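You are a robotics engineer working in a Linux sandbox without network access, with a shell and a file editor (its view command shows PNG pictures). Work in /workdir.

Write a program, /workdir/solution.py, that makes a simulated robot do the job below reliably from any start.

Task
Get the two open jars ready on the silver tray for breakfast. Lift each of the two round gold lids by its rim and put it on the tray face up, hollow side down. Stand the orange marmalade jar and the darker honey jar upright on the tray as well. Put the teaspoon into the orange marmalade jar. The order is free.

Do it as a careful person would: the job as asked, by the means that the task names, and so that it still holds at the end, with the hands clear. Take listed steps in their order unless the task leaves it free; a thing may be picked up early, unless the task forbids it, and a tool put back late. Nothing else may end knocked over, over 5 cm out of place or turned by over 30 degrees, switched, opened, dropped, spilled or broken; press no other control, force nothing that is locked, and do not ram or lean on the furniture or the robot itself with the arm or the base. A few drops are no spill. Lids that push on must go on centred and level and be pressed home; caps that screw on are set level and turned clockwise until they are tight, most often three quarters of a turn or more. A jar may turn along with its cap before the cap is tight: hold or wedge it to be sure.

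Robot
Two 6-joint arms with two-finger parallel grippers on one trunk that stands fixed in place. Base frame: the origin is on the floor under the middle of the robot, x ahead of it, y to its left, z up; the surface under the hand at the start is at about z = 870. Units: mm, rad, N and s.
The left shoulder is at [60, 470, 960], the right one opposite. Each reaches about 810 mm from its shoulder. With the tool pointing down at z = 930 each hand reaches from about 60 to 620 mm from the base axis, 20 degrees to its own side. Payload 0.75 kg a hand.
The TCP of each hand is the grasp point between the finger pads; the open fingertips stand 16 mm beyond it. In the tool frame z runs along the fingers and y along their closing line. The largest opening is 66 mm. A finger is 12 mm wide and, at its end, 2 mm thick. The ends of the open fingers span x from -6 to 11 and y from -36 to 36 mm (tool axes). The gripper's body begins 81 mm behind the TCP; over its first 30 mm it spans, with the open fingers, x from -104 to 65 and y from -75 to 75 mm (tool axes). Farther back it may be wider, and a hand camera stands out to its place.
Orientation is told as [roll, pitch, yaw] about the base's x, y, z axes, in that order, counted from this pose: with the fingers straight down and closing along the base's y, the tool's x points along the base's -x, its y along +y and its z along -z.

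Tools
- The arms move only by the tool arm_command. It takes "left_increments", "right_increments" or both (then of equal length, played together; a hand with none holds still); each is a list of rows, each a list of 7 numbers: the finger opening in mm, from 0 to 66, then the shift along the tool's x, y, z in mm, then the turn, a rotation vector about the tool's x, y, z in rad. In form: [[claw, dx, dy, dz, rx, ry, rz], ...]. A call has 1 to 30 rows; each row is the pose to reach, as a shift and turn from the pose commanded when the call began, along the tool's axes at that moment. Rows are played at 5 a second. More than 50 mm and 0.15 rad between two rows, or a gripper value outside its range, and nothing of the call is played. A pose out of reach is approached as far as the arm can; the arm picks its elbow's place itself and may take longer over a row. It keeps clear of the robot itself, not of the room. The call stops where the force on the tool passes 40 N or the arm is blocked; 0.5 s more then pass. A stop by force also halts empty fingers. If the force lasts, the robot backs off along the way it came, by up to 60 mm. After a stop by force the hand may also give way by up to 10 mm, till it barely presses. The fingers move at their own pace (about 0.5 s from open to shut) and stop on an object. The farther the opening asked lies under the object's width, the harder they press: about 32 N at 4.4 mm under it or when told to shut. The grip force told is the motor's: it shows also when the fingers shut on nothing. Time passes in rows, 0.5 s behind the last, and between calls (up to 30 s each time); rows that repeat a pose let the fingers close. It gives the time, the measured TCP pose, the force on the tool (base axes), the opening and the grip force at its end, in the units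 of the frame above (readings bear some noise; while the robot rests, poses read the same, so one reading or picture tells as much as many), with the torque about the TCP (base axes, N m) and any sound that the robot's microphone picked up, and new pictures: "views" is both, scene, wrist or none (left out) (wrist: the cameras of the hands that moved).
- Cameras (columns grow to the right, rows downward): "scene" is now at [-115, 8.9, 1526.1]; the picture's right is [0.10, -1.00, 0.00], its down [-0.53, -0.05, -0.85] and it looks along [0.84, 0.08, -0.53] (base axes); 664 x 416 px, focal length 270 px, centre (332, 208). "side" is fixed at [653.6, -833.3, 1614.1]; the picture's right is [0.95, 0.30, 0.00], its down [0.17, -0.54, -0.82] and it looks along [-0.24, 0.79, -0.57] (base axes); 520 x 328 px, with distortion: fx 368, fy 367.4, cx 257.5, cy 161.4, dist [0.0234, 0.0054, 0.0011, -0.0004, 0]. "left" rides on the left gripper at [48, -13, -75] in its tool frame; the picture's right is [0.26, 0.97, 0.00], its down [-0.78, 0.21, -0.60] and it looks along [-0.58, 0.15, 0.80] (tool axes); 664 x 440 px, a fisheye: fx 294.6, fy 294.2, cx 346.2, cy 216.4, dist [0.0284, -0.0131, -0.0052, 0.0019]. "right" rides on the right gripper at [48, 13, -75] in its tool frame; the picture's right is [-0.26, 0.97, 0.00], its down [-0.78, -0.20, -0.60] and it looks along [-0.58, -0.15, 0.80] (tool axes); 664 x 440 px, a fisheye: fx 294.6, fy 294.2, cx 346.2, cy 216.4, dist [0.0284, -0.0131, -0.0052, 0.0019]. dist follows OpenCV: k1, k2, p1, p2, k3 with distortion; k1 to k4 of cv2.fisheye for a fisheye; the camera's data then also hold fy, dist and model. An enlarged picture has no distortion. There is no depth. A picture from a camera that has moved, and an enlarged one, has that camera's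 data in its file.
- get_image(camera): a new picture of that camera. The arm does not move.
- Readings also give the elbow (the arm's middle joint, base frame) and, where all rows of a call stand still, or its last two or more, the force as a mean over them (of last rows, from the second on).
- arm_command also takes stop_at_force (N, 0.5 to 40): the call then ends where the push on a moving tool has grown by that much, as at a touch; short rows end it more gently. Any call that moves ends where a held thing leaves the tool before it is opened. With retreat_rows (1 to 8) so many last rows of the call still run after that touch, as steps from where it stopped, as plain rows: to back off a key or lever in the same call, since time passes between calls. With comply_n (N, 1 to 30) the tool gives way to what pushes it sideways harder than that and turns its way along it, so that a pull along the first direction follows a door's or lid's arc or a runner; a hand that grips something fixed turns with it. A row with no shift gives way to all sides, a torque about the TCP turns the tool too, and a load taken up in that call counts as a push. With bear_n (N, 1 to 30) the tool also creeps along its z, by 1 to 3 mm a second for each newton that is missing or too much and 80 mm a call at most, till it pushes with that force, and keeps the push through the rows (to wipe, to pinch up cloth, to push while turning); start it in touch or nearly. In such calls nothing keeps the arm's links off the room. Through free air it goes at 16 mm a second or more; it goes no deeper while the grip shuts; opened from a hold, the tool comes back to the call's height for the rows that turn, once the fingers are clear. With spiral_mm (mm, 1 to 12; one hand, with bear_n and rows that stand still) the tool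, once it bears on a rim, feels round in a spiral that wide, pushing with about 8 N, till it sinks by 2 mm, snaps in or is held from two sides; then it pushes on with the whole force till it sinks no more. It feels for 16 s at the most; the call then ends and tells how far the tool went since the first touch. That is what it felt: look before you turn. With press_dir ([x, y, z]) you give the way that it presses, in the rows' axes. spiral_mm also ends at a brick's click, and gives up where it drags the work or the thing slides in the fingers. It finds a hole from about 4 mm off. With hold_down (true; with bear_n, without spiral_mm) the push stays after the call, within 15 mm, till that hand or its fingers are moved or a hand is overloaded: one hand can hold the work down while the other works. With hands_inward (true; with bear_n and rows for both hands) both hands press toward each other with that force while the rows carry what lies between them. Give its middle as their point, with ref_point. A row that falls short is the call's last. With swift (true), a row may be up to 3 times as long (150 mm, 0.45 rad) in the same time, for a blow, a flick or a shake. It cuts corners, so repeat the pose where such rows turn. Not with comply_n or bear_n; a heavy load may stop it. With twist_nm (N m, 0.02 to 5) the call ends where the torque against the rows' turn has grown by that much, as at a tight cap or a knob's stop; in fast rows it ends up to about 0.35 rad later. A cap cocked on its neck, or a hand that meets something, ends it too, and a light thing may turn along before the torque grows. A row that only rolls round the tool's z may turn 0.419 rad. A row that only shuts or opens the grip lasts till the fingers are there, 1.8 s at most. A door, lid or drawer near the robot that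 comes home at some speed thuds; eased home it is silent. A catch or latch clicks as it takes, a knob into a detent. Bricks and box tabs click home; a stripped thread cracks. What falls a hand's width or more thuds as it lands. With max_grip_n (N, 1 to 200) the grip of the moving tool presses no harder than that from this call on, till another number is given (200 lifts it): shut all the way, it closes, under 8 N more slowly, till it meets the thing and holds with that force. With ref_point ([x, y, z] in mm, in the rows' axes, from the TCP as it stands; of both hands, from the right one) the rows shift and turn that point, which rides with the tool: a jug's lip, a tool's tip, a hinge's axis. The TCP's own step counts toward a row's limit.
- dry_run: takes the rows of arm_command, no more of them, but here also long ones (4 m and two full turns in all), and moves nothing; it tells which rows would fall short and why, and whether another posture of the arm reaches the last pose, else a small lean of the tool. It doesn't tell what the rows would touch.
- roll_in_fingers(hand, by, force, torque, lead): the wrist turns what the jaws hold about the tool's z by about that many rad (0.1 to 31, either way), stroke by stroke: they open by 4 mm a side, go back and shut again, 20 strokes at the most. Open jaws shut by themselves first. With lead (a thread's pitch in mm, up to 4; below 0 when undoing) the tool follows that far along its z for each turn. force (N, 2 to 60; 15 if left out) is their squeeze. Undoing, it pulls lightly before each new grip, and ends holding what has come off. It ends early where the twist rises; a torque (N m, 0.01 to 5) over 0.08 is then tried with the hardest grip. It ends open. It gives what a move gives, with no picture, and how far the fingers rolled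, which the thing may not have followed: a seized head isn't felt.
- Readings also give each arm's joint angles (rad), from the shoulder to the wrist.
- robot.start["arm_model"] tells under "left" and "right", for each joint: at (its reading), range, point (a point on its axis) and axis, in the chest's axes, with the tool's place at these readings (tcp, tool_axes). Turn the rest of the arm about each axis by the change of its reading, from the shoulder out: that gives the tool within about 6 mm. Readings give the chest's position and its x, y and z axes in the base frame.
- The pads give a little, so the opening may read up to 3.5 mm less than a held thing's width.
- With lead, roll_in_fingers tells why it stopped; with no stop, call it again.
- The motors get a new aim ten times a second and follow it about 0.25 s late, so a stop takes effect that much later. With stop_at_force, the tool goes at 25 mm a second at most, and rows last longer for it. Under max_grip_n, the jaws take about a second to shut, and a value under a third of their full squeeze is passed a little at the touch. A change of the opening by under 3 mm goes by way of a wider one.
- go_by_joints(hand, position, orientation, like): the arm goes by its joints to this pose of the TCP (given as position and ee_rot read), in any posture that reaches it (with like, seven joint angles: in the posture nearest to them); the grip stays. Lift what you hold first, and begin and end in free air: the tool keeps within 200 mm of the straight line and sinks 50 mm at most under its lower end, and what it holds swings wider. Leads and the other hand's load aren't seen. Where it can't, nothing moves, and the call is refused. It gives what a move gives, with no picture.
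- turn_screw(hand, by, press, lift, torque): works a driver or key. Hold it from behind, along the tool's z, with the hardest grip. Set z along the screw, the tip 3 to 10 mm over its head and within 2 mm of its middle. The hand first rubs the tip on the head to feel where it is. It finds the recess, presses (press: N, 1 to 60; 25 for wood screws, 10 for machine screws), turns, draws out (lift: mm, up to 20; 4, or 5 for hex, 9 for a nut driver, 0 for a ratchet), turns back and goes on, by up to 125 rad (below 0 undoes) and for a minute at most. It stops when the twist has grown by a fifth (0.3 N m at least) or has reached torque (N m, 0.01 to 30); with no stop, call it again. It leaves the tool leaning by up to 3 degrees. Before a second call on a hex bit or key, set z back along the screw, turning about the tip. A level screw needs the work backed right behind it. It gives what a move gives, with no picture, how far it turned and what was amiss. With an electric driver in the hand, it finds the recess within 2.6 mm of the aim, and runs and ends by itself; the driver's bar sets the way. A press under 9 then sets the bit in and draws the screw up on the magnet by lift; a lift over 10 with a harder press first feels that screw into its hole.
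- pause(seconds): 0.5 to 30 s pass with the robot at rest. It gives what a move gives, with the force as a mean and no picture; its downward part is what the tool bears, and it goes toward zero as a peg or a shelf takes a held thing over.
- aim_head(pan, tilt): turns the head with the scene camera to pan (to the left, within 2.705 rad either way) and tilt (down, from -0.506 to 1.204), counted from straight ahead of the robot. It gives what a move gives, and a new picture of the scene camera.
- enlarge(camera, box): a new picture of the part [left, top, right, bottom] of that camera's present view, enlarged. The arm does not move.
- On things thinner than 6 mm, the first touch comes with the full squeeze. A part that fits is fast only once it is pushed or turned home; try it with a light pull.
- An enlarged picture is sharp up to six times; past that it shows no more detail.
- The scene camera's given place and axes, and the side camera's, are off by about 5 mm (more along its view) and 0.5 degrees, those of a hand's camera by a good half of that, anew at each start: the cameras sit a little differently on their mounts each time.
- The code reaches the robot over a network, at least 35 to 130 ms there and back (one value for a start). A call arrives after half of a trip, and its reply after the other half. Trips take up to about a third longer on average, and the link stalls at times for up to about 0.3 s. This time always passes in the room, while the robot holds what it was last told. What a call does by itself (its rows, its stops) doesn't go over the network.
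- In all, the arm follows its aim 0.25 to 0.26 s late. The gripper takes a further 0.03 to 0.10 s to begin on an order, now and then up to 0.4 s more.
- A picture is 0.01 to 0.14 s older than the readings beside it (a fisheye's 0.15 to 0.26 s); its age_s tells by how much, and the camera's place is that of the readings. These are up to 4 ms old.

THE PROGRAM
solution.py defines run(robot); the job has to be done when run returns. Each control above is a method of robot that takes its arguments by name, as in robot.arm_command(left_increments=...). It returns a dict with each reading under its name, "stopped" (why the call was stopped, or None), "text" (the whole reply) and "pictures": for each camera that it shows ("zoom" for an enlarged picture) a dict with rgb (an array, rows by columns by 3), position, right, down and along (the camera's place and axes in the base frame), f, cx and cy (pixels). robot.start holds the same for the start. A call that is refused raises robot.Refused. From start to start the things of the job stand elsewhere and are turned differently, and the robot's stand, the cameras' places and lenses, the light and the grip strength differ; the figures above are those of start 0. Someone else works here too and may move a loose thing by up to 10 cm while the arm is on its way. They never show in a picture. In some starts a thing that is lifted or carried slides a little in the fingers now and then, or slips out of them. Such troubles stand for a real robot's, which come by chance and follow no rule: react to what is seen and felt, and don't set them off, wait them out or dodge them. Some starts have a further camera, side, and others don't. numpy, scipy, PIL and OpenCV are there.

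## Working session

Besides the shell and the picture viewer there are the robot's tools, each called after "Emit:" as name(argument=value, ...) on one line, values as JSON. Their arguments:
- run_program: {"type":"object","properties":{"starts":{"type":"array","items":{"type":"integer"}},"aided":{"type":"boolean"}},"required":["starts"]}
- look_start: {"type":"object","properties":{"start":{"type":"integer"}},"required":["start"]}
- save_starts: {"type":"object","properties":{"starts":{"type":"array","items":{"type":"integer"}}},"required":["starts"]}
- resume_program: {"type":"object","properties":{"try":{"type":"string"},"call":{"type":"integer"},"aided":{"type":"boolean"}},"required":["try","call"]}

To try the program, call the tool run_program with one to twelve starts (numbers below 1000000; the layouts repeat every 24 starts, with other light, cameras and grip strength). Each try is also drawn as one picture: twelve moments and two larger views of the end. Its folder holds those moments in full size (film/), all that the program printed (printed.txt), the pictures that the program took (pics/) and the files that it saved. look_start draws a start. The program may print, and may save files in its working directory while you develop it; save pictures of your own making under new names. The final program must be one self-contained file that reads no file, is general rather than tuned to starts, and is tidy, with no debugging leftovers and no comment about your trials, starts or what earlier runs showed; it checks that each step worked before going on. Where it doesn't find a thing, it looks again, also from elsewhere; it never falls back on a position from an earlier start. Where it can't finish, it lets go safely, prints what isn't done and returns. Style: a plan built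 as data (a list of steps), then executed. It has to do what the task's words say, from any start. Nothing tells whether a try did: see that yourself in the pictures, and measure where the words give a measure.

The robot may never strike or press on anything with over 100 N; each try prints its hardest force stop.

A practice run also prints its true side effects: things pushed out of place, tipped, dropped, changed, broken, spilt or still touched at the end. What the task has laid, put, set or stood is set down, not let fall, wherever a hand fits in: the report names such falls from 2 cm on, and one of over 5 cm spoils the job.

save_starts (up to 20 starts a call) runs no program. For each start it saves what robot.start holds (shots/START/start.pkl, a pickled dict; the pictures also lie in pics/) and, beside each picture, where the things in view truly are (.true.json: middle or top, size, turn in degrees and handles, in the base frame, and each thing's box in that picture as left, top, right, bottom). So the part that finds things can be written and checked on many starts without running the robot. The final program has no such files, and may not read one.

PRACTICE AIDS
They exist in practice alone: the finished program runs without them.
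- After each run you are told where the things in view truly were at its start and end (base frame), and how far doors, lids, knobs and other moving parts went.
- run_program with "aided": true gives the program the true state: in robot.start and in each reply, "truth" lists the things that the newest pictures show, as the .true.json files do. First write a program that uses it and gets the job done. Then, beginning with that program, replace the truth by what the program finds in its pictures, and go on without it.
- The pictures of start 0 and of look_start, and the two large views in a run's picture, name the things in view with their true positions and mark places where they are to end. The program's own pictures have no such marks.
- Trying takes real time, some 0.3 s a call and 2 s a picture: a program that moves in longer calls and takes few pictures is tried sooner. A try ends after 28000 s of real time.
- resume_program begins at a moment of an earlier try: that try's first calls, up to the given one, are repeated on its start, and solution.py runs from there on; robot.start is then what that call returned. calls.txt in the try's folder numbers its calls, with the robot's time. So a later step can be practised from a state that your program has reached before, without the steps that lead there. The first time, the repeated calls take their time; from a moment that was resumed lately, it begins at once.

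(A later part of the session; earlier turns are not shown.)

View /workdir/dev/scenes0.png

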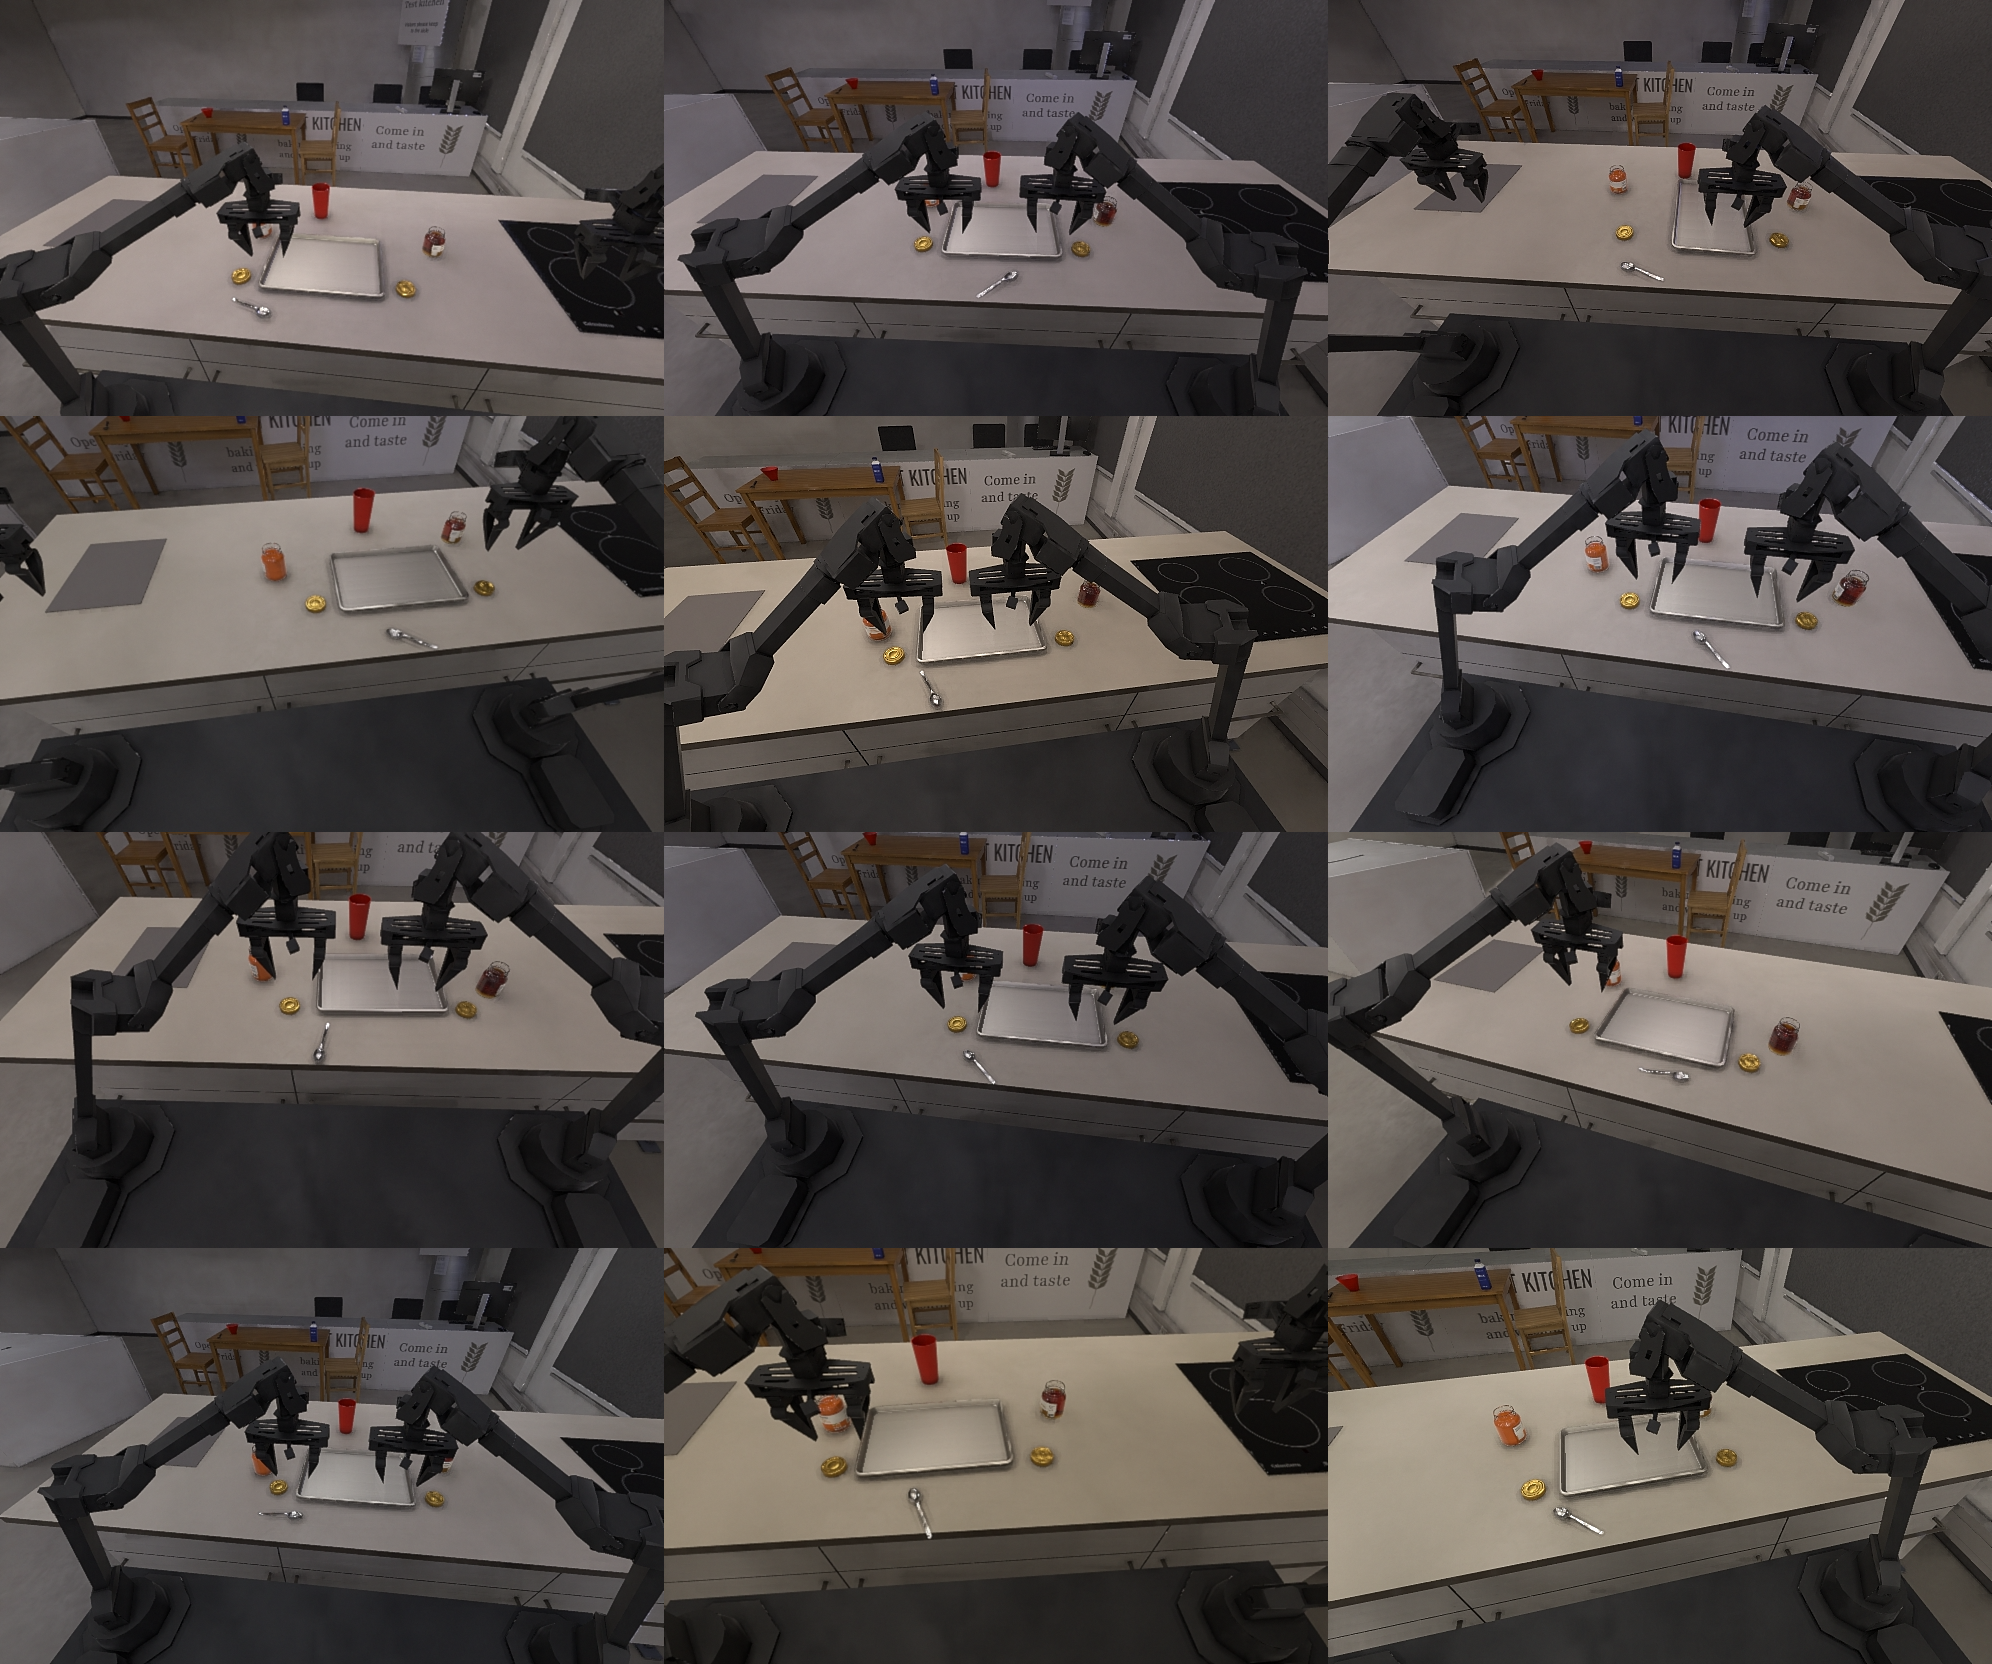

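View /workdir/dev/scenes1.png

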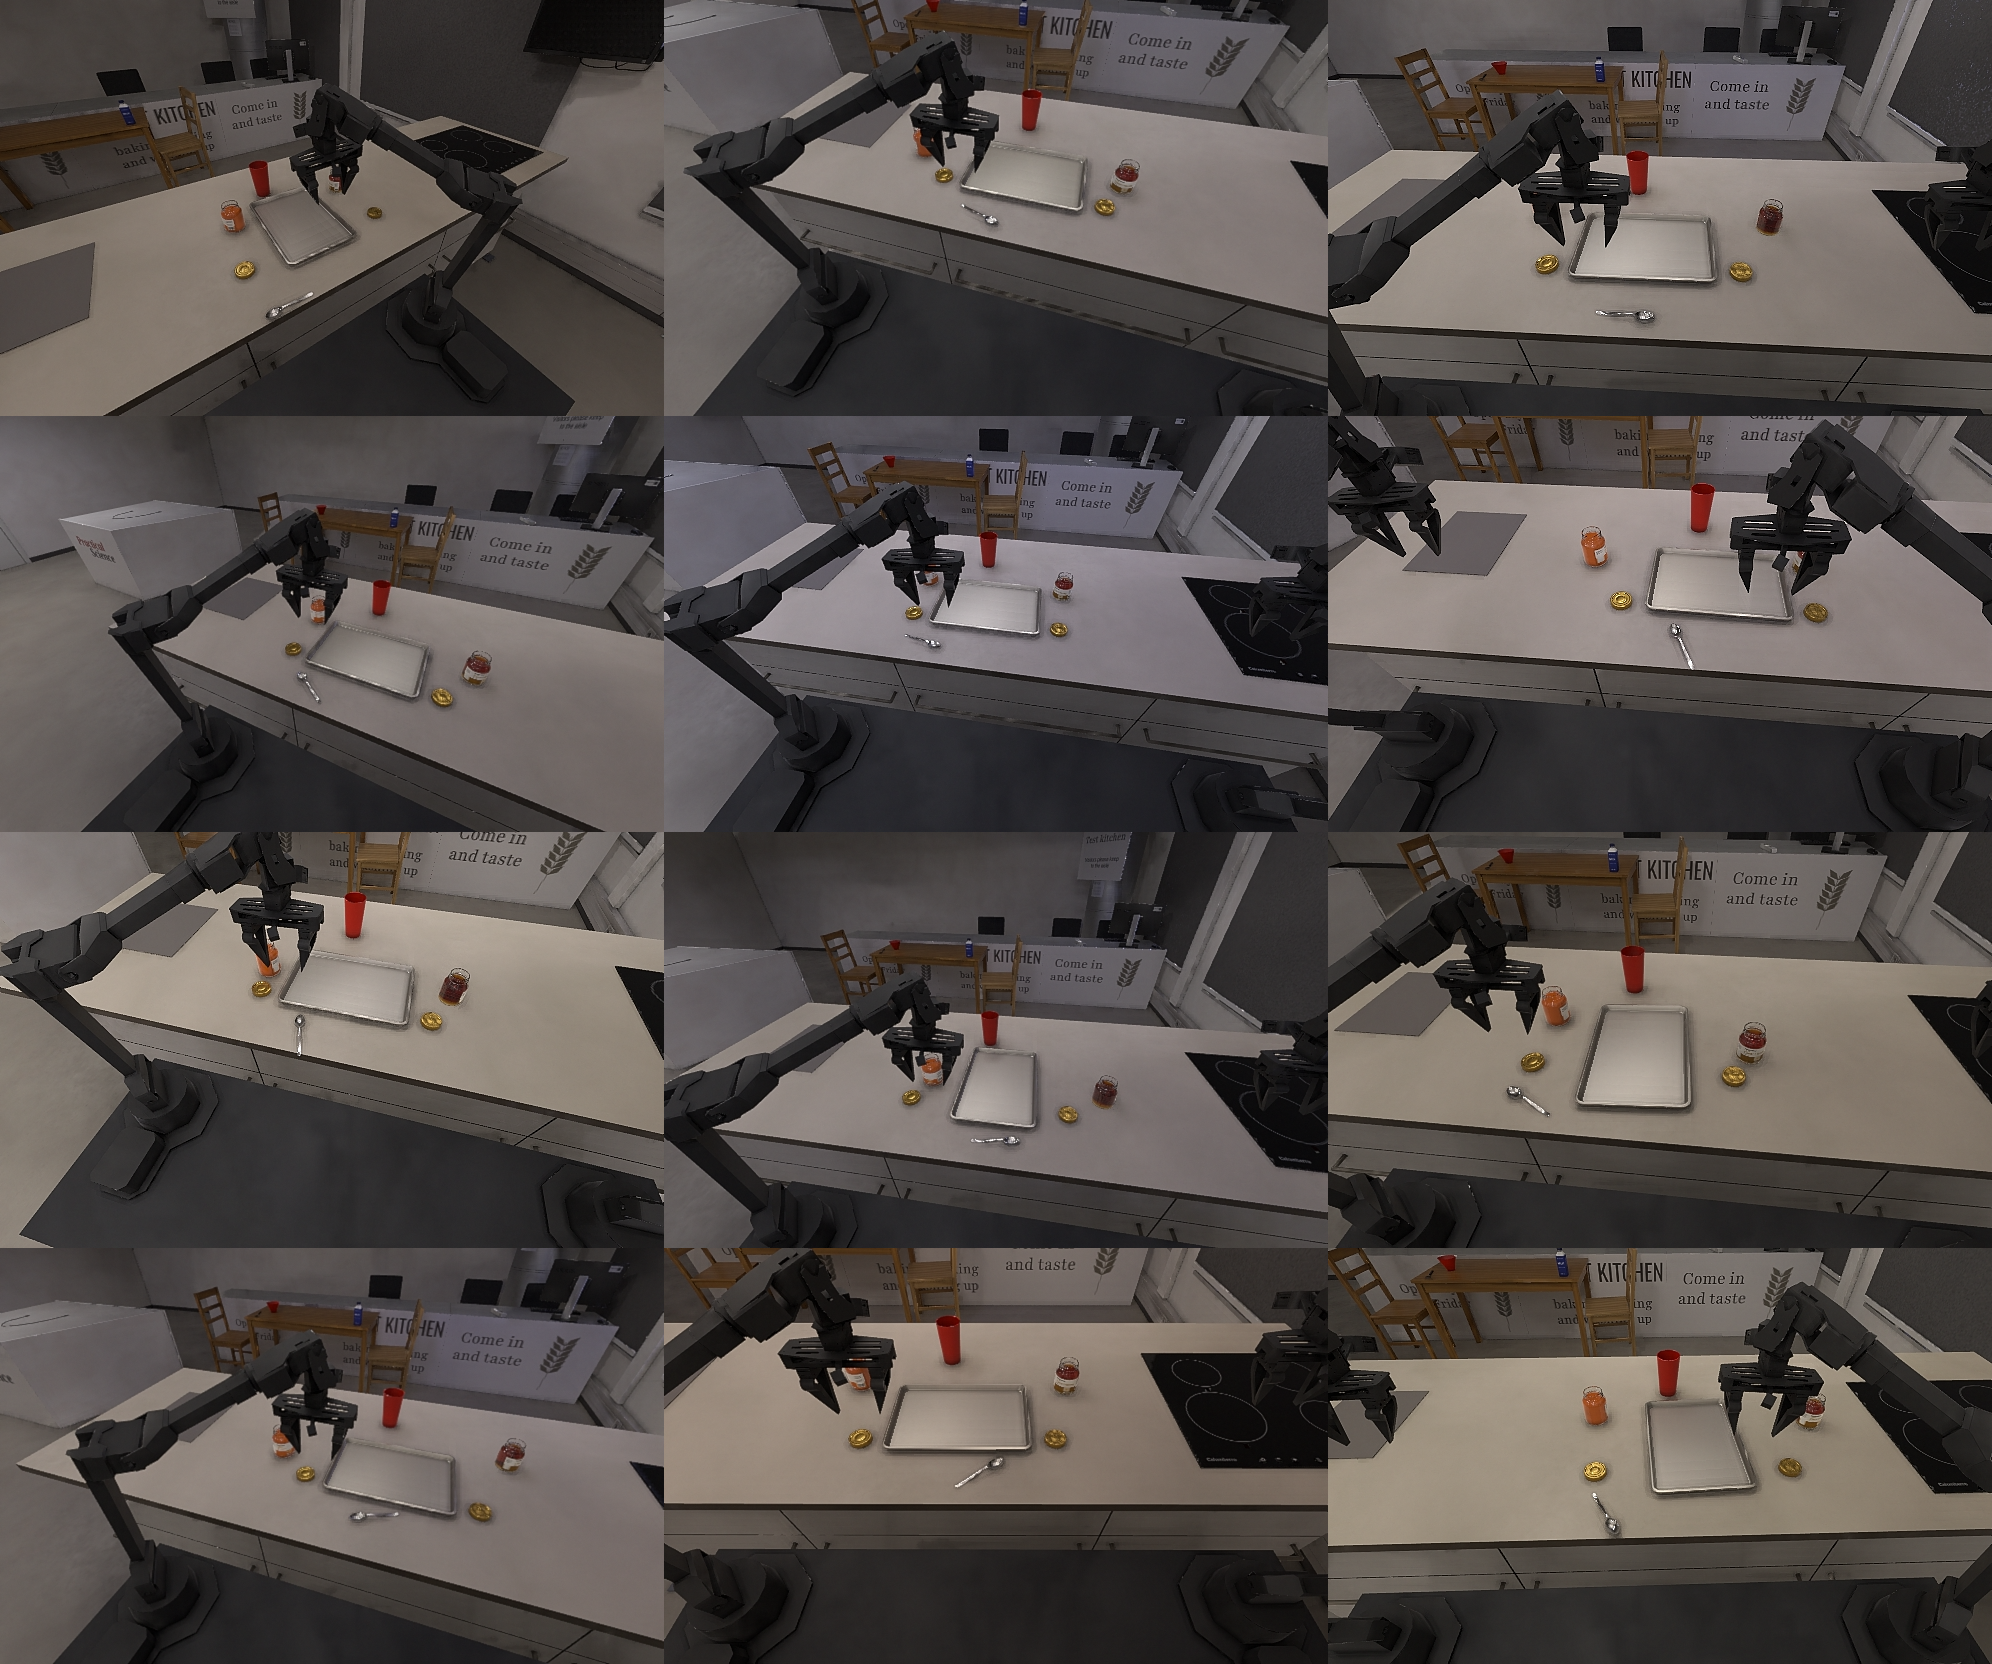

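```bash
cd /workdir; cat > solution.py <<'E'
import numpy as np, pickle, os, sys
from scipy.spatial.transform import Rotation as Rot

def proj(p, X):
    d = np.asarray(X, float) - p['position']
    return np.array([p['cx'] + p['f']*d@p['right']/(d@p['along']), p['cy'] + p['f']*d@p['down']/(d@p['along'])])

def run(robot):
    print(os.getcwd(), __file__ if '__file__' in globals() else None, os.listdir('.'))
    s = robot.start
    T = s['truth']
    print(T)
    print([a for a in dir(robot) if not a.startswith('_')])
    rows = [[66, 0, 28*(i+1), 0, 0, 0, 0] for i in range(10)]
    r = robot.arm_command(left_increments=rows, views='scene')
    print(r['text'])
    print(r.keys())
    p = r['pictures']['scene']
    things = T if isinstance(T, list) else T['things']
    for t in things:
        if 'size' not in t: continue
        u, v = proj(p, t['centre'])
        h = 30 if t['name'] != 'baking tray' else 80
        z = robot.enlarge(camera='scene', box=[int(u-h), int(v-h*.7), int(u+h), int(v+h*.7)])
        print(t['name'], z['text'], {k: (v if k != 'rgb' else v.shape) for k, v in z['pictures']['zoom'].items()})
    p = s['pictures']['side']
    for t in things:
        if 'size' not in t or t['name'] == 'baking tray': continue
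        u, v = proj(p, t['centre'])
        h = 32
        try:
            z = robot.enlarge(camera='side', box=[int(u-h), int(v-h), int(u+h), int(v+h)])
        except robot.Refused as e:
            print(e)
E
```

```text
(no output)
```

Emit:
run_program(starts=[0], aided=true)

```text
start 0: the program ran to its end; ended at 3 s after 12 calls; force stops 0; side effects: none; picture: runs/003_start0/film.png
truly, at the start (base frame, mm): lid middle [470.0, 356.0, 877.0], turned -180.0 degrees; baking tray middle [560.0, 96.0, 879.0], turned -90.0 degrees; lid middle [470.0, -164.0, 877.0], turned -180.0 degrees; honey jar middle [660.0, -283.0, 918.0], turned -17.0 degrees; orange marmalade jar middle [702.0, 359.0, 921.0], turned 30.0 degrees; teaspoon middle [361.0, 286.0, 877.0], turned -111.0 degrees; hob power key middle [399.0, -775.0, 874.0], slid to -0.0 (shut 0.0, open 2.0)
truly, at the end (base frame, mm): lid middle [470.0, 356.0, 877.0], turned -180.0 degrees; baking tray middle [560.0, 96.0, 879.0], turned -90.0 degrees; lid middle [470.0, -164.0, 877.0], turned -180.0 degrees; honey jar middle [660.0, -283.0, 918.0], turned -17.0 degrees; orange marmalade jar middle [702.0, 359.0, 921.0], turned 30.0 degrees; teaspoon middle [361.0, 286.0, 877.0], turned -111.0 degrees; hob power key middle [399.0, -775.0, 874.0], slid to -0.0 (shut 0.0, open 2.0)
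truly, parts that move: hob power key slides from 0 (shut) to 2 (open) mm: -0 at the start, -0 to -0 on the way, -0 at the end
 tool's z of: [2.967, -2.967]
chest position: [-0.2, 0.1, 960.0]
chest axes: [[1.0, 0.0, 0.0], [0.0, 1.0, 0.0], [0.0, 0.0, 1.0]]
head pan, tilt: [0.096, 0.564]
dict_keys(['stopped', 'text', 't', 'left_position', 'left_ee_rot', 'left_contact_force', 'left_torque', 'left_gripper_width', 'left_grip_force', 'left_joint angles', 'left_elbow', 'right_position', 'right_ee_rot', 'right_contact_force', 'right_torque', 'right_gripper_width', 'right_grip_force', 'right_joint angles', 'right_elbow', "left joints allow a turn about the tool's z of", 'chest position', 'chest axes', 'head pan, tilt', 'truth', 'pictures'])
lid 9.91 times; it has an f, cx and cy of its own {'position': array([-115. ,    8.9, 1526.1]), 'right': array([ 0.0961, -0.9954,  0.    ]), 'down': array([-0.5321, -0.0514, -0.8451]), 'along': array([ 0.8412,  0.0812, -0.5346]), 'f': 2670.8, 'cx': 1223.4, 'cy': -465.5, 'age_s': 0.034, 'rgb': (416, 664, 3)}
baking tray 3.71 times; it has an f, cx and cy of its own {'position': array([-115. ,    8.9, 1526.1]), 'right': array([ 0.0961, -0.9954,  0.    ]), 'down': array([-0.5321, -0.0514, -0.8451]), 'along': array([ 0.8412,  0.0812, -0.5346]), 'f': 1001.5, 'cx': 358.0, 'cy': 11.1, 'age_s': 0.051, 'rgb': (416, 664, 3)}
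lid 9.91 times; it has an f, cx and cy of its own {'position': array([-115. ,    8.9, 1526.1]), 'right': array([ 0.0961, -0.9954,  0.    ]), 'down': array([-0.5321, -0.0514, -0.8451]), 'along': array([ 0.8412,  0.0812, -0.5346]), 'f': 2670.8, 'cx': -401.0, 'cy': -584.4, 'age_s': 0.035, 'rgb': (416, 664, 3)}
honey jar 9.91 times; it has an f, cx and cy of its own {'position': array([-115. ,    8.9, 1526.1]), 'right': array([ 0.0961, -0.9954,  0.    ]), 'down': array([-0.5321, -0.0514, -0.8451]), 'along': array([ 0.8412,  0.0812, -0.5346]), 'f': 2670.8, 'cx': -688.2, 'cy': -109.0, 'age_s': 0.052, 'rgb': (416, 664, 3)}
orange marmalade jar 9.91 times; it has an f, cx and cy of its own {'position': array([-115. ,    8.9, 1526.1]), 'right': array([ 0.0961, -0.9954,  0.    ]), 'down': array([-0.5321, -0.0514, -0.8451]), 'along': array([ 0.8412,  0.0812, -0.5346]), 'f': 2670.8, 'cx': 1035.2, 'cy': 59.4, 'age_s': 0.045, 'rgb': (416, 664, 3)}
teaspoon 9.91 times; it has an f, cx and cy of its own {'position': array([-115. ,    8.9, 1526.1]), 'right': array([ 0.0961, -0.9954,  0.    ]), 'down': array([-0.5321, -0.0514, -0.8451]), 'along': array([ 0.8412,  0.0812, -0.5346]), 'f': 2670.8, 'cx': 1134.3, 'cy': -762.7, 'age_s': 0.029, 'rgb': (416, 664, 3)}
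```

```bash
cd /workdir; ls -R runs/003_start0; head -c 3000 runs/003_start0/printed.txt; cat runs/003_start0/calls.txt; cat > dev/montage.py <<'E'
import sys
from PIL import Image
out=sys.argv[1]; cols=int(sys.argv[2]); sc=float(sys.argv[3]); fs=sys.argv[4:]
ims=[Image.open(f).convert('RGB') for f in fs]
ims=[i.resize((int(i.width*sc),int(i.height*sc)),Image.LANCZOS) if sc!=1 else i for i in ims]
w=max(i.width for i in ims);h=max(i.height for i in ims)
W=Image.new('RGB',(w*cols,h*((len(ims)+cols-1)//cols)))
for k,i in enumerate(ims): W.paste(i,(w*(k%cols),h*(k//cols)))
W.save(out)
E
python3 dev/montage.py dev/m.png 3 0.9 runs/003_start0/pics/*zoom*.png
```

```text
runs/003_start0:
calls.txt
film
film.png
pics
printed.txt
solution.py

runs/003_start0/film:
00_0s.png
01_0s.png
02_0s.png
03_3s.png
04_3s.png
05_3s.png
06_3s.png
07_3s.png
08_3s.png
09_3s.png
10_3s.png
11_3s.png

runs/003_start0/pics:
000_left.json
000_left.png
000_right.json
000_right.png
000_scene.json
000_scene.png
000_side.json
000_side.png
001_scene.json
001_scene.png
002_zoom.json
002_zoom.png
003_zoom.json
003_zoom.png
004_zoom.json
004_zoom.png
005_zoom.json
005_zoom.png
006_zoom.json
006_zoom.png
007_zoom.json
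007_zoom.png
008_zoom.json
008_zoom.png
009_zoom.json
009_zoom.png
010_zoom.json
010_zoom.png
011_zoom.json
011_zoom.png
012_zoom.json
012_zoom.png
/workdir/runs/003_start0 solution.py ['.link', 'solution.py', 'printed.txt', 'pics']
[{'name': 'lid', 'centre': [470.0, 356.0, 877.0], 'size': [61.0, 61.0, 14.0], 'yaw': -180.0, 'tilt': 0, 'foot_top_z': [870.0, 884.0]}, {'name': 'baking tray', 'centre': [560.0, 96.0, 879.0], 'size': [390.0, 270.0, 18.0], 'yaw': -90.0, 'tilt': 0, 'foot_top_z': [870.0, 888.0]}, {'name': 'lid', 'centre': [470.0, -164.0, 877.0], 'size': [60.0, 59.0, 14.0], 'yaw': -180.0, 'tilt': 0, 'foot_top_z': [870.0, 884.0]}, {'name': 'honey jar', 'centre': [660.0, -283.0, 918.0], 'size': [70.0, 70.0, 96.0], 'yaw': -17.0, 'tilt': 0, 'foot_top_z': [870.0, 966.0]}, {'name': 'orange marmalade jar', 'centre': [702.0, 359.0, 921.0], 'size': [72.0, 72.0, 103.0], 'yaw': 30.0, 'tilt': 0, 'foot_top_z': [870.0, 973.0]}, {'name': 'teaspoon', 'centre': [361.0, 286.0, 877.0], 'size': [140.0, 29.0, 14.0], 'yaw': -111.0, 'tilt': 0, 'foot_top_z': [870.0, 884.0], 'handles': [[368.0, 304.0, 877.0]]}, {'name': 'hob power key', 'centre': [399.0, -775.0, 874.0], 'handles': [[399.0, -775.0, 876.0]], 'moves': 'slides', 'axis': [0.0, 0.0, -1.0], 'now': -0.0, 'shut_open': [0.0, 2.0]}]
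['Refused', 'start']
t: 2.6
left_position: [303.8, 470.7, 1160.1]
left_ee_rot: [-0.005, 0.016, -0.002]
left_contact_force: [11.4, -0.2, 8.9]
left_torque: [0.07, -0.24, 0.04]
left_gripper_width: 65.8
left_grip_force: 0.1
left_joint angles: [-0.007, -0.318, 0.0, 1.562, 0.005, 1.915, -0.009]
left_elbow: [22.9, 472.2, 1263.5]
right_position: [300.8, -469.7, 1158.0]
right_ee_rot: [0.002, 0.007, 0.001]
right_contact_force: [-0.6, 0.1, -1.1]
right_torque: [-0.03, -0.26, -0.04]
right_gripper_width: 66.4
right_grip_force: 0.1
right_joint angles: [0.0, -0.335, 0.0, 1.585, 0.002, 1.901, -0.002]
right_elbow: [19.6, -471.1, 1262.7]
left joints allow a turn about the tool's z of: [2.967, -2.967]
chest position: [-0.2, 0.1, 960.0]
chest axes: [[1.0, 0.0, 0.0], [0.0, 1.0, 0.0], [0.0, 0.0, 1.0]]
head pan, tilt: [0.096, 0.564]
dict_keys(['stopped', 'text', 't', 'left_position', 'left_ee_rot', 'left_contact_force', 'left_torque', 'left_gripper_width', 'left_grip_force', 'left_joint angles', 'left_elbow', 'right_position', 'right_ee_rot', 'right_contact_force', 'right_torque', 'right_gripper_width', 'right_grip_force', 'right_joint angles', 'right_elbow', "left joints allow a turn about the tool's z of", 'chest position', 'chest axes', 'head pan, tilt', 'truth', 'pictures'])
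lid 9.91 times; it has an f, cx and cy of its own {'position': array([-115. ,    8.9, 1526.1]), 'right': array([ 0.0961, -0.9954,  0.    ]), 'down': array([-0.5321, -0.0514, -0.8451]), 'along': array([ 0.8412,  0.0812, -0.5346]), 'f': 2670.8, 'cx': 1223.4, 'cy': -465.5, 'age_s': 0.034, 'rgb': (416, 664, 3)}
baking tray 3.71 times; it has an f, cx and cy of its own {'position': array([-115. ,    8.9, 1526.1]), 'right': array([ 0.0961, -0.9954,  0.    ]), 'down': array([-0.5321, -0.0514, -0.8451]), 'along': array([ 0.8412,  0.0812, -0.5346]), 'f': 1001.5, 'cx': 358.0, 'cy': 11 2.6 s arm_command
2 2.6 s enlarge
3 2.7 s enlarge
4 2.7 s enlarge
5 2.8 s enlarge
6 2.9 s enlarge
7 2.9 s enlarge
8 3.0 s enlarge
9 3.1 s enlarge
10 3.1 s enlarge
11 3.2 s enlarge
12 3.2 s enlarge
```

View /workdir/dev/m.png

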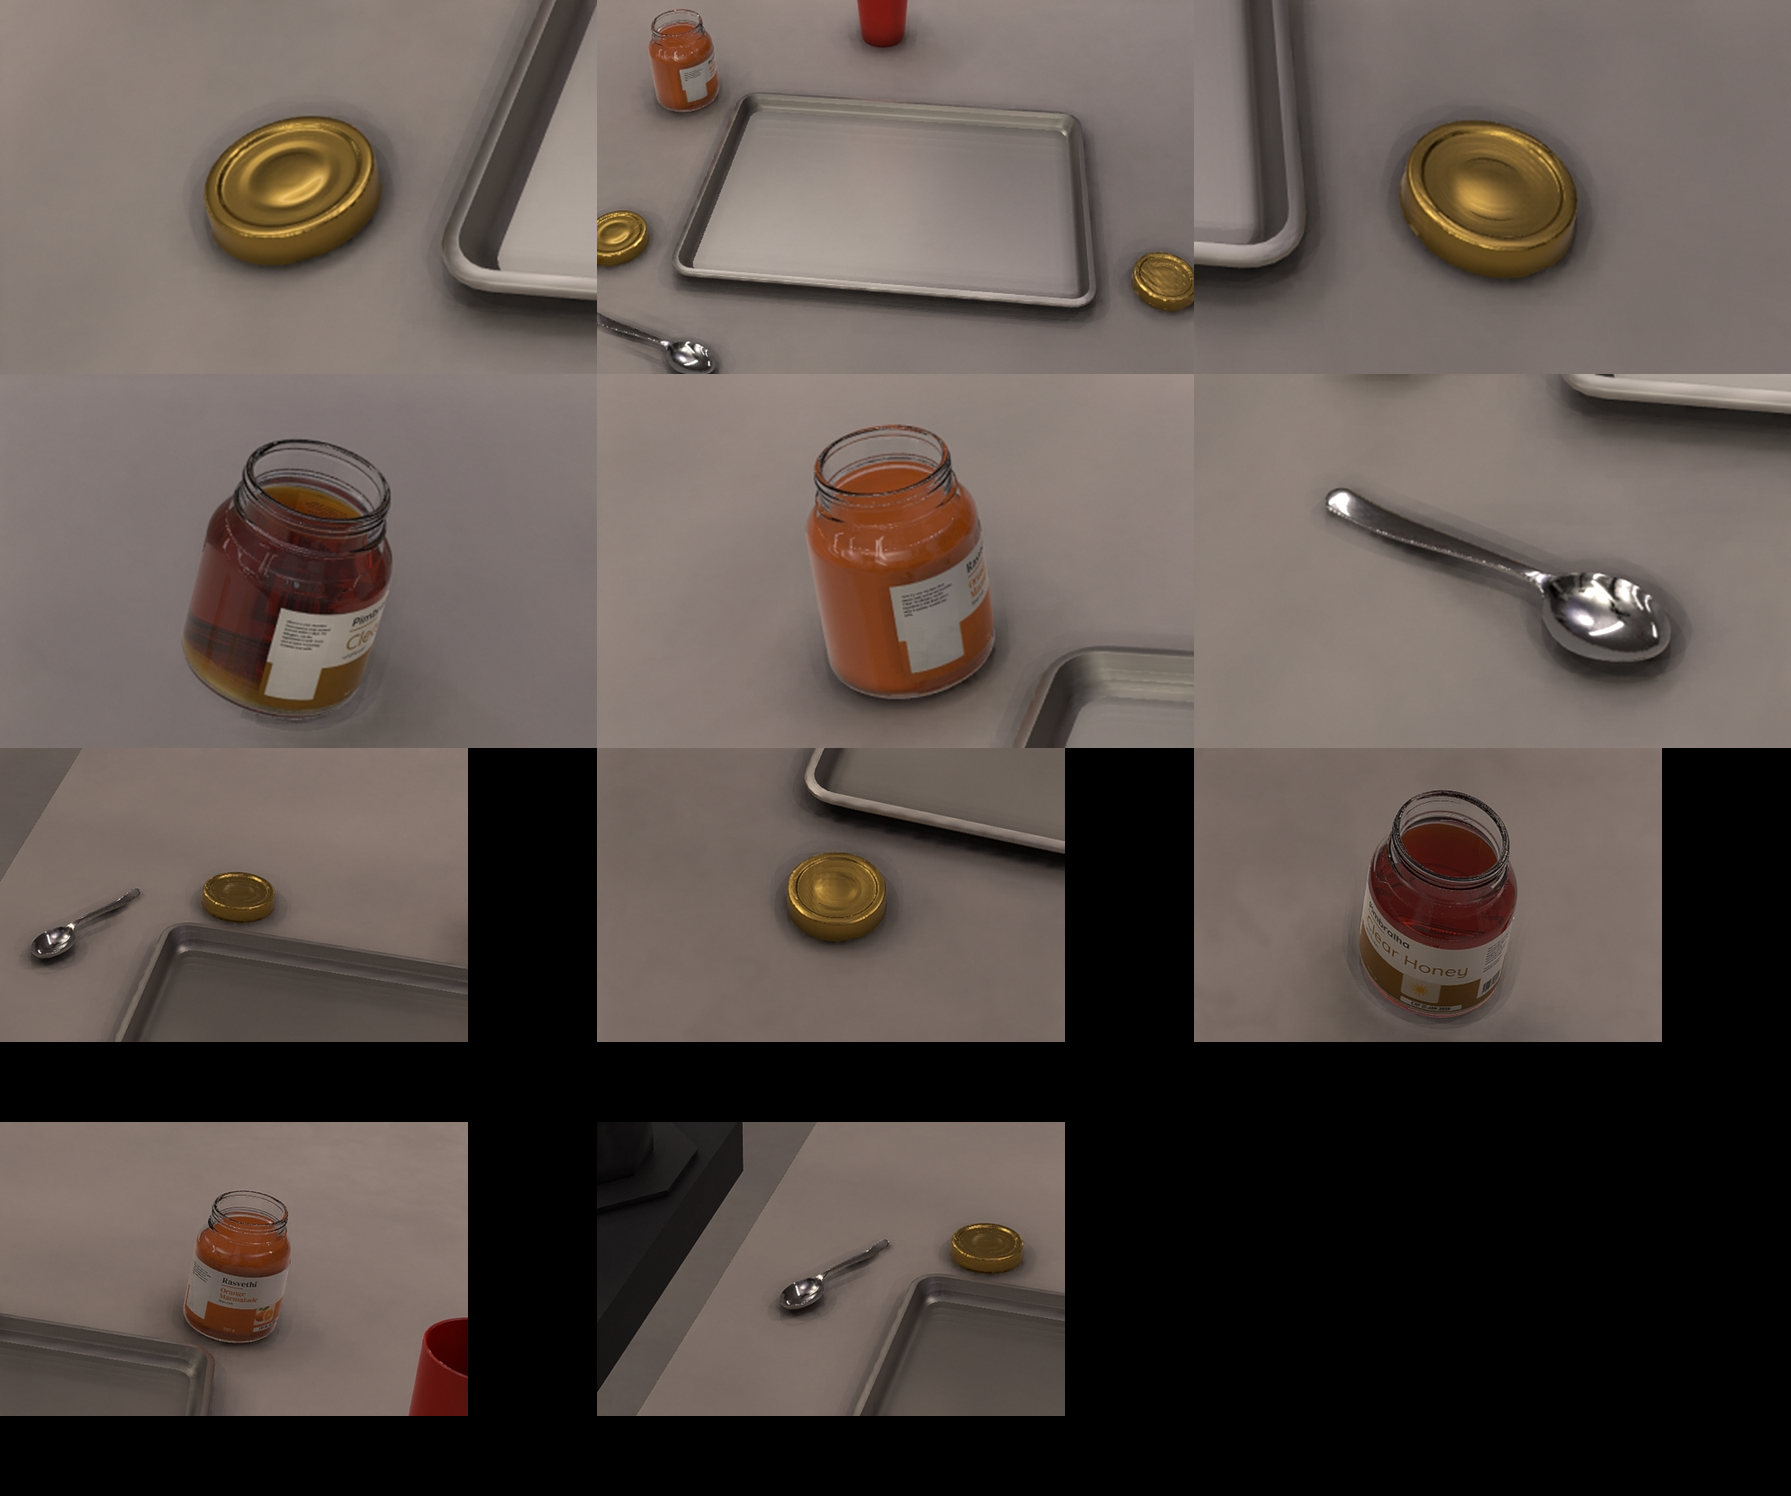

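```bash
cd /workdir; cat > dev/kin.py <<'E'
import numpy as np
from scipy.spatial.transform import Rotation as Rot
DOWN = np.diag([-1.0, 1.0, -1.0])
SH = {'left': np.array([60., 470, 960]), 'right': np.array([60., -470, 960])}
UP, FORE, HAND, BEND = np.hypot(300, 60), 300.0, 200.0, np.arctan2(60, 300)
LO = np.array([-3.05433, -1.81514, 0.03491, -3.05433, -1.8326, -3.05433])
HI = np.array([3.05433, 1.22173, 3.10669, 3.05433, 2.19911, 3.05433])
def Rz(a): c, s = np.cos(a), np.sin(a); return np.array([[c, -s, 0], [s, c, 0], [0, 0, 1.]])
def Ry(a): c, s = np.cos(a), np.sin(a); return np.array([[c, 0, s], [0, 1, 0], [-s, 0, c]])
def Rx(a): c, s = np.cos(a), np.sin(a); return np.array([[1., 0, 0], [0, c, -s], [0, s, c]])
def qread(r, h):
    q = np.array(r[h + '_joint angles'])[[0, 1, 3, 4, 5, 6]]
    return q * (np.array([-1, 1, 1, -1, 1, -1]) if h == 'left' else 1)
def pose(r, h):
    return np.array(r[h + '_position'], float), Rot.from_euler('xyz', r[h + '_ee_rot']).as_matrix() @ DOWN
def fk(h, q):
    A = Rz(q[0]); e = SH[h] + A @ Ry(q[1] + BEND)[:, 2] * UP
    F = A @ Ry(q[1] + q[2]); w = e + F[:, 2] * FORE
    R = F @ Rz(q[3]) @ Ry(q[4]) @ Rz(q[5])
    return w + R[:, 2] * HAND, R
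def ik(h, p, R, near=None):
    w = p - R[:, 2] * HAND - SH[h]
    d = np.linalg.norm(w)
    if d >= UP + FORE: return None
    q0 = np.arctan2(w[1], w[0])
    el = np.arccos((d * d - UP * UP - FORE * FORE) / (2 * UP * FORE))
    q1 = np.arctan2(np.hypot(w[0], w[1]), w[2]) - np.arctan2(FORE * np.sin(el), UP + FORE * np.cos(el)) - BEND
    q2 = el + BEND
    M = (Rz(q0) @ Ry(q1 + q2)).T @ R
    q4 = np.arccos(np.clip(M[2, 2], -1, 1)); q3 = np.arctan2(M[1, 2], M[0, 2]); q5 = np.arctan2(M[2, 1], -M[2, 0])
    if abs(q3) > np.pi / 2:
        q3 -= np.sign(q3) * np.pi; q4 = -q4; q5 -= np.sign(q5) * np.pi
    return np.array([q0, q1, q2, q3, q4, q5])
def toolR(yaw, pitch, roll=0):
    return Rz(yaw) @ Ry(-pitch) @ DOWN @ Rz(roll)
def azim(h, p): return np.arctan2(p[1] - SH[h][1], p[0] - SH[h][0])
E
cat > dev/t1.py <<'E'
import pickle,sys; sys.path.insert(0,'dev')
from kin import *
np.set_printoptions(precision=3,suppress=True)
for s in (0,1,3):
  d=pickle.load(open(f'shots/{s}/start.pkl','rb'))
  for h in ('left','right'):
    p,R=pose(d,h); q=qread(d,h); p2,R2=fk(h,q)
    print(p-p2, Rot.from_matrix(R.T@R2).as_rotvec(), ik(h,p,R)-q, q)
E
python3 dev/t1.py
cat > solution.py <<'E'
import numpy as np, pickle, os, sys
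sys.path.insert(0, '/workdir/dev')
from kin import *
np.set_printoptions(precision=3, suppress=True, linewidth=200)
LOG = []
class Arm:
    def __init__(s, robot, h):
        s.robot, s.h = robot, h
        s.p, s.R = pose(robot.start, h); s.R = DOWN.copy(); s.grip = 66
    def go(s, p, R, grip=None, step=40, tag='', **kw):
        p = np.array(p, float)
        if grip is not None: s.grip = grip
        d = s.R.T @ (p - s.p); rv = Rot.from_matrix(s.R.T @ R).as_rotvec()
        n = int(max(1, np.ceil(np.linalg.norm(d) / step), np.ceil(np.linalg.norm(rv) / 0.13)))
        rows = [[s.grip, *(d * (i + 1) / n), *(rv * (i + 1) / n)] for i in range(n)]
        rows += [rows[-1]] * 2
        r = s.robot.arm_command(**{s.h + '_increments': [[float(x) for x in w] for w in rows]}, **kw)
        s.p, s.R = p, R
        pm, Rm = pose(r, s.h)
        qc = ik(s.h, p, R); qm = qread(r, s.h)
        print(tag, s.h, p, 'dp', pm - p, 'dR', Rot.from_matrix(Rm @ R.T).as_rotvec(), 'dq', (qm - qc) * 1000 if qc is not None else None, 'F', r[s.h + '_contact_force'], r['stopped'])
        LOG.append((tag, s.h, p, R, r))
        return r
def run(robot):
    T = {}
    for t in robot.start['truth']:
        T.setdefault(t['name'], []).append(t)
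    L, Rr = Arm(robot, 'left'), Arm(robot, 'right')
    lid = np.array(T['lid'][0]['centre'])
    R = toolR(azim('left', lid), np.radians(25))
    for dz in (150, 90, 60, 40):
        L.go(lid + [0, 0, dz], R, views='wrist', tag='lid')
    c = lid + [0, 0, 60]
    L.go(c, R)
    for ax in range(3):
        e = np.eye(3)[ax]
        for k in (1, 2, 3, 4, 6, 10, 9, 8, 7, 6, 4, 2, 0):
            L.go(c + e * k, R, tag='step')
    jar = np.array(T['orange marmalade jar'][0]['centre']); jar[2] = 965
    L.go(lid + [0, 0, 200], R)
    for pitch in (45, 60):
        R = toolR(azim('left', jar), np.radians(pitch))
        for back in (140, 80, 50):
            L.go(jar - R[:, 2] * back, R, views='wrist', tag='jar')
    L.go([400, 400, 1100], R)
    jar = np.array(T['honey jar'][0]['centre']); jar[2] = 958
    for pitch in (45, 60):
        R = toolR(azim('right', jar), np.radians(pitch))
        for back in (140, 80, 50):
            Rr.go(jar - R[:, 2] * back, R, views='wrist', tag='jar')
    r = robot.get_image(camera='side')
    r = robot.enlarge(camera='side', box=[200, 150, 400, 328])
    r = robot.enlarge(camera='right', box=[200, 50, 480, 250])
    pickle.dump(LOG, open('log.pkl', 'wb'))
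E
```

```text
[-0.176  0.111 -0.046] [0.    0.    0.002] [-0.    -0.001  0.001  0.001 -0.    -0.002] [-0.864  0.108  1.094 -0.     1.951 -0.862]
[0.052 0.022 0.345] [ 0.     0.002 -0.002] [ 0.    -0.001 -0.     0.    -0.001  0.002] [ 0.    -0.335  1.585  0.002  1.901 -0.002]
[-0.345 -0.079  0.46 ] [-0.001  0.002 -0.   ] [-0.001 -0.001 -0.001  0.001 -0.    -0.001] [-1.04   0.243  0.908 -0.     2.004 -1.04 ]
[-0.511 -0.205  0.379] [-0. -0.  0.] [ 0.001 -0.001 -0.     0.     0.001  0.001] [1.051 0.396 0.672 0.    2.087 1.051]
[-0.469 -0.381 -0.07 ] [ 0.    -0.001 -0.001] [-0.002 -0.001  0.001  0.     0.001 -0.001] [ 0.002 -0.337  1.581 -0.     1.902  0.003]
[-0.425 -0.207  0.119] [-0.001 -0.001 -0.001] [-0.    -0.001  0.    -0.     0.002  0.001] [ 0.225 -0.26   1.506 -0.002  1.902  0.223]
```

Emit:
run_program(starts=[0], aided=true)

```text
start 0: the program ran to its end; ended at 74 s after 61 calls; force stops 0; side effects: none; picture: runs/004_start0/film.png
truly, at the start (base frame, mm): lid middle [470.0, 356.0, 877.0], turned -180.0 degrees; baking tray middle [560.0, 96.0, 879.0], turned -90.0 degrees; lid middle [470.0, -164.0, 877.0], turned -180.0 degrees; honey jar middle [660.0, -283.0, 918.0], turned -17.0 degrees; orange marmalade jar middle [702.0, 359.0, 921.0], turned 30.0 degrees; teaspoon middle [361.0, 286.0, 877.0], turned -111.0 degrees; hob power key middle [399.0, -775.0, 874.0], slid to -0.0 (shut 0.0, open 2.0)
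truly, at the end (base frame, mm): lid middle [470.0, 356.0, 877.0], turned -180.0 degrees; baking tray middle [560.0, 96.0, 879.0], turned -90.0 degrees; lid middle [470.0, -164.0, 877.0], turned -180.0 degrees; honey jar middle [660.0, -283.0, 918.0], turned -17.0 degrees; orange marmalade jar middle [702.0, 359.0, 921.0], turned 30.0 degrees; teaspoon middle [361.0, 286.0, 877.0], turned -111.0 degrees
truly, parts that move: hob power key slides from 0 (shut) to 2 (open) mm: -0 at the start, -0 to -0 on the way, -0 at the end
 -9.    15.322  7.   ] F [6.3, -2.2, 1.5] None
step left [470. 356. 937.] dp [-1.1  1.2 -1. ] dR [-0.001  0.013  0.004] dq [ 4.198  4.224 -5.448 -9.    14.964  7.   ] F [6.9, -1.6, 3.3] None
 left [ 470.  356. 1077.] dp [  0.6   0.  -12.4] dR [0.003 0.037 0.003] dq [ 2.198 25.747  3.088 -5.     7.905 -0.   ] F [1.1, 0.4, -8.6] None
jar left [ 604.452  375.866 1063.995] dp [-4.652  1.834 -2.395] dR [-0.003  0.014 -0.005] dq [  5.205  -7.058  12.073 -17.      8.791  17.   ] F [-14.2, 1.7, -2.3] None
jar left [ 646.258  368.638 1021.569] dp [-4.858  2.362 -2.669] dR [-0.002  0.016 -0.002] dq [  5.205  -8.043  14.869 -17.      8.98   16.   ] F [-16.7, 4.1, -3.3] None
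jar left [ 667.162  365.023 1000.355] dp [-5.162  2.977 -3.355] dR [-0.002  0.016 -0.002] dq [  5.205  -7.628  18.679 -17.      6.754  16.   ] F [-17.8, 3.0, -1.7] None
jar left [ 582.529  379.656 1035.   ] dp [  2.371   1.044 -14.3  ] dR [ 0.005  0.044 -0.002] dq [  5.205  32.017 -15.401 -61.     27.989  65.   ] F [16.9, -3.1, -0.3] None
jar left [ 633.731  370.804 1005.   ] dp [-2.331  1.896 -3.4  ] dR [-0.002  0.02   0.001] dq [  5.205   1.208  -0.383 -52.     20.78   51.   ] F [-13.8, 2.8, 0.1] None
jar left [659.332 366.377 990.   ] dp [-3.132  2.223 -2.9  ] dR [-0.002  0.022  0.001] dq [  5.205  -2.833   2.917 -54.     21.521  52.   ] F [-15.4, 1.8, 0.8] None
 left [ 400.  400. 1100.] dp [0.8 2.5 0.7] dR [-0.003  0.015 -0.   ] dq [ 18.722   5.908 -14.543 -49.588  19.71   51.496] F [12.3, -1.2, 3.7] None
jar right [ 565.489 -312.456 1056.995] dp [-5.489 -0.644 -5.895] dR [-0.006  0.025  0.001] dq [ 1.875 -2.747 10.964  2.    17.589 -0.   ] F [-14.8, -4.6, -4.3] None
jar right [ 605.994 -299.832 1014.569] dp [-4.694  0.732 -5.869] dR [-0.006  0.024  0.003] dq [ 2.875  2.214  5.155  2.    16.436 -2.   ] F [-14.6, -5.1, -1.9] None
jar right [ 626.246 -293.52   993.355] dp [-5.146  0.82  -5.755] dR [-0.007  0.026  0.003] dq [ 2.875  1.141  7.172  2.    17.492 -2.   ] F [-17.4, -6.0, -1.6] None
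jar right [ 544.248 -319.076 1028.   ] dp [ -1.148   2.276 -11.8  ] dR [-0.01   0.035  0.004] dq [  6.875  21.002  -5.173 -21.     21.776  23.   ] F [15.6, 4.8, 0.8] None
jar right [ 593.856 -303.615  998.   ] dp [-5.156  0.815 -3.8  ] dR [-0.003  0.022  0.004] dq [  2.875  -4.829   5.85   45.     22.584 -44.   ] F [-14.1, -3.4, -0.6] None
jar right [ 618.66  -295.884  983.   ] dp [-4.26   1.384 -3.6  ] dR [-0.003  0.022  0.006] dq [  2.875  -3.97    3.56   58.     23.015 -58.   ] F [-14.8, -3.6, 1.1] None
```

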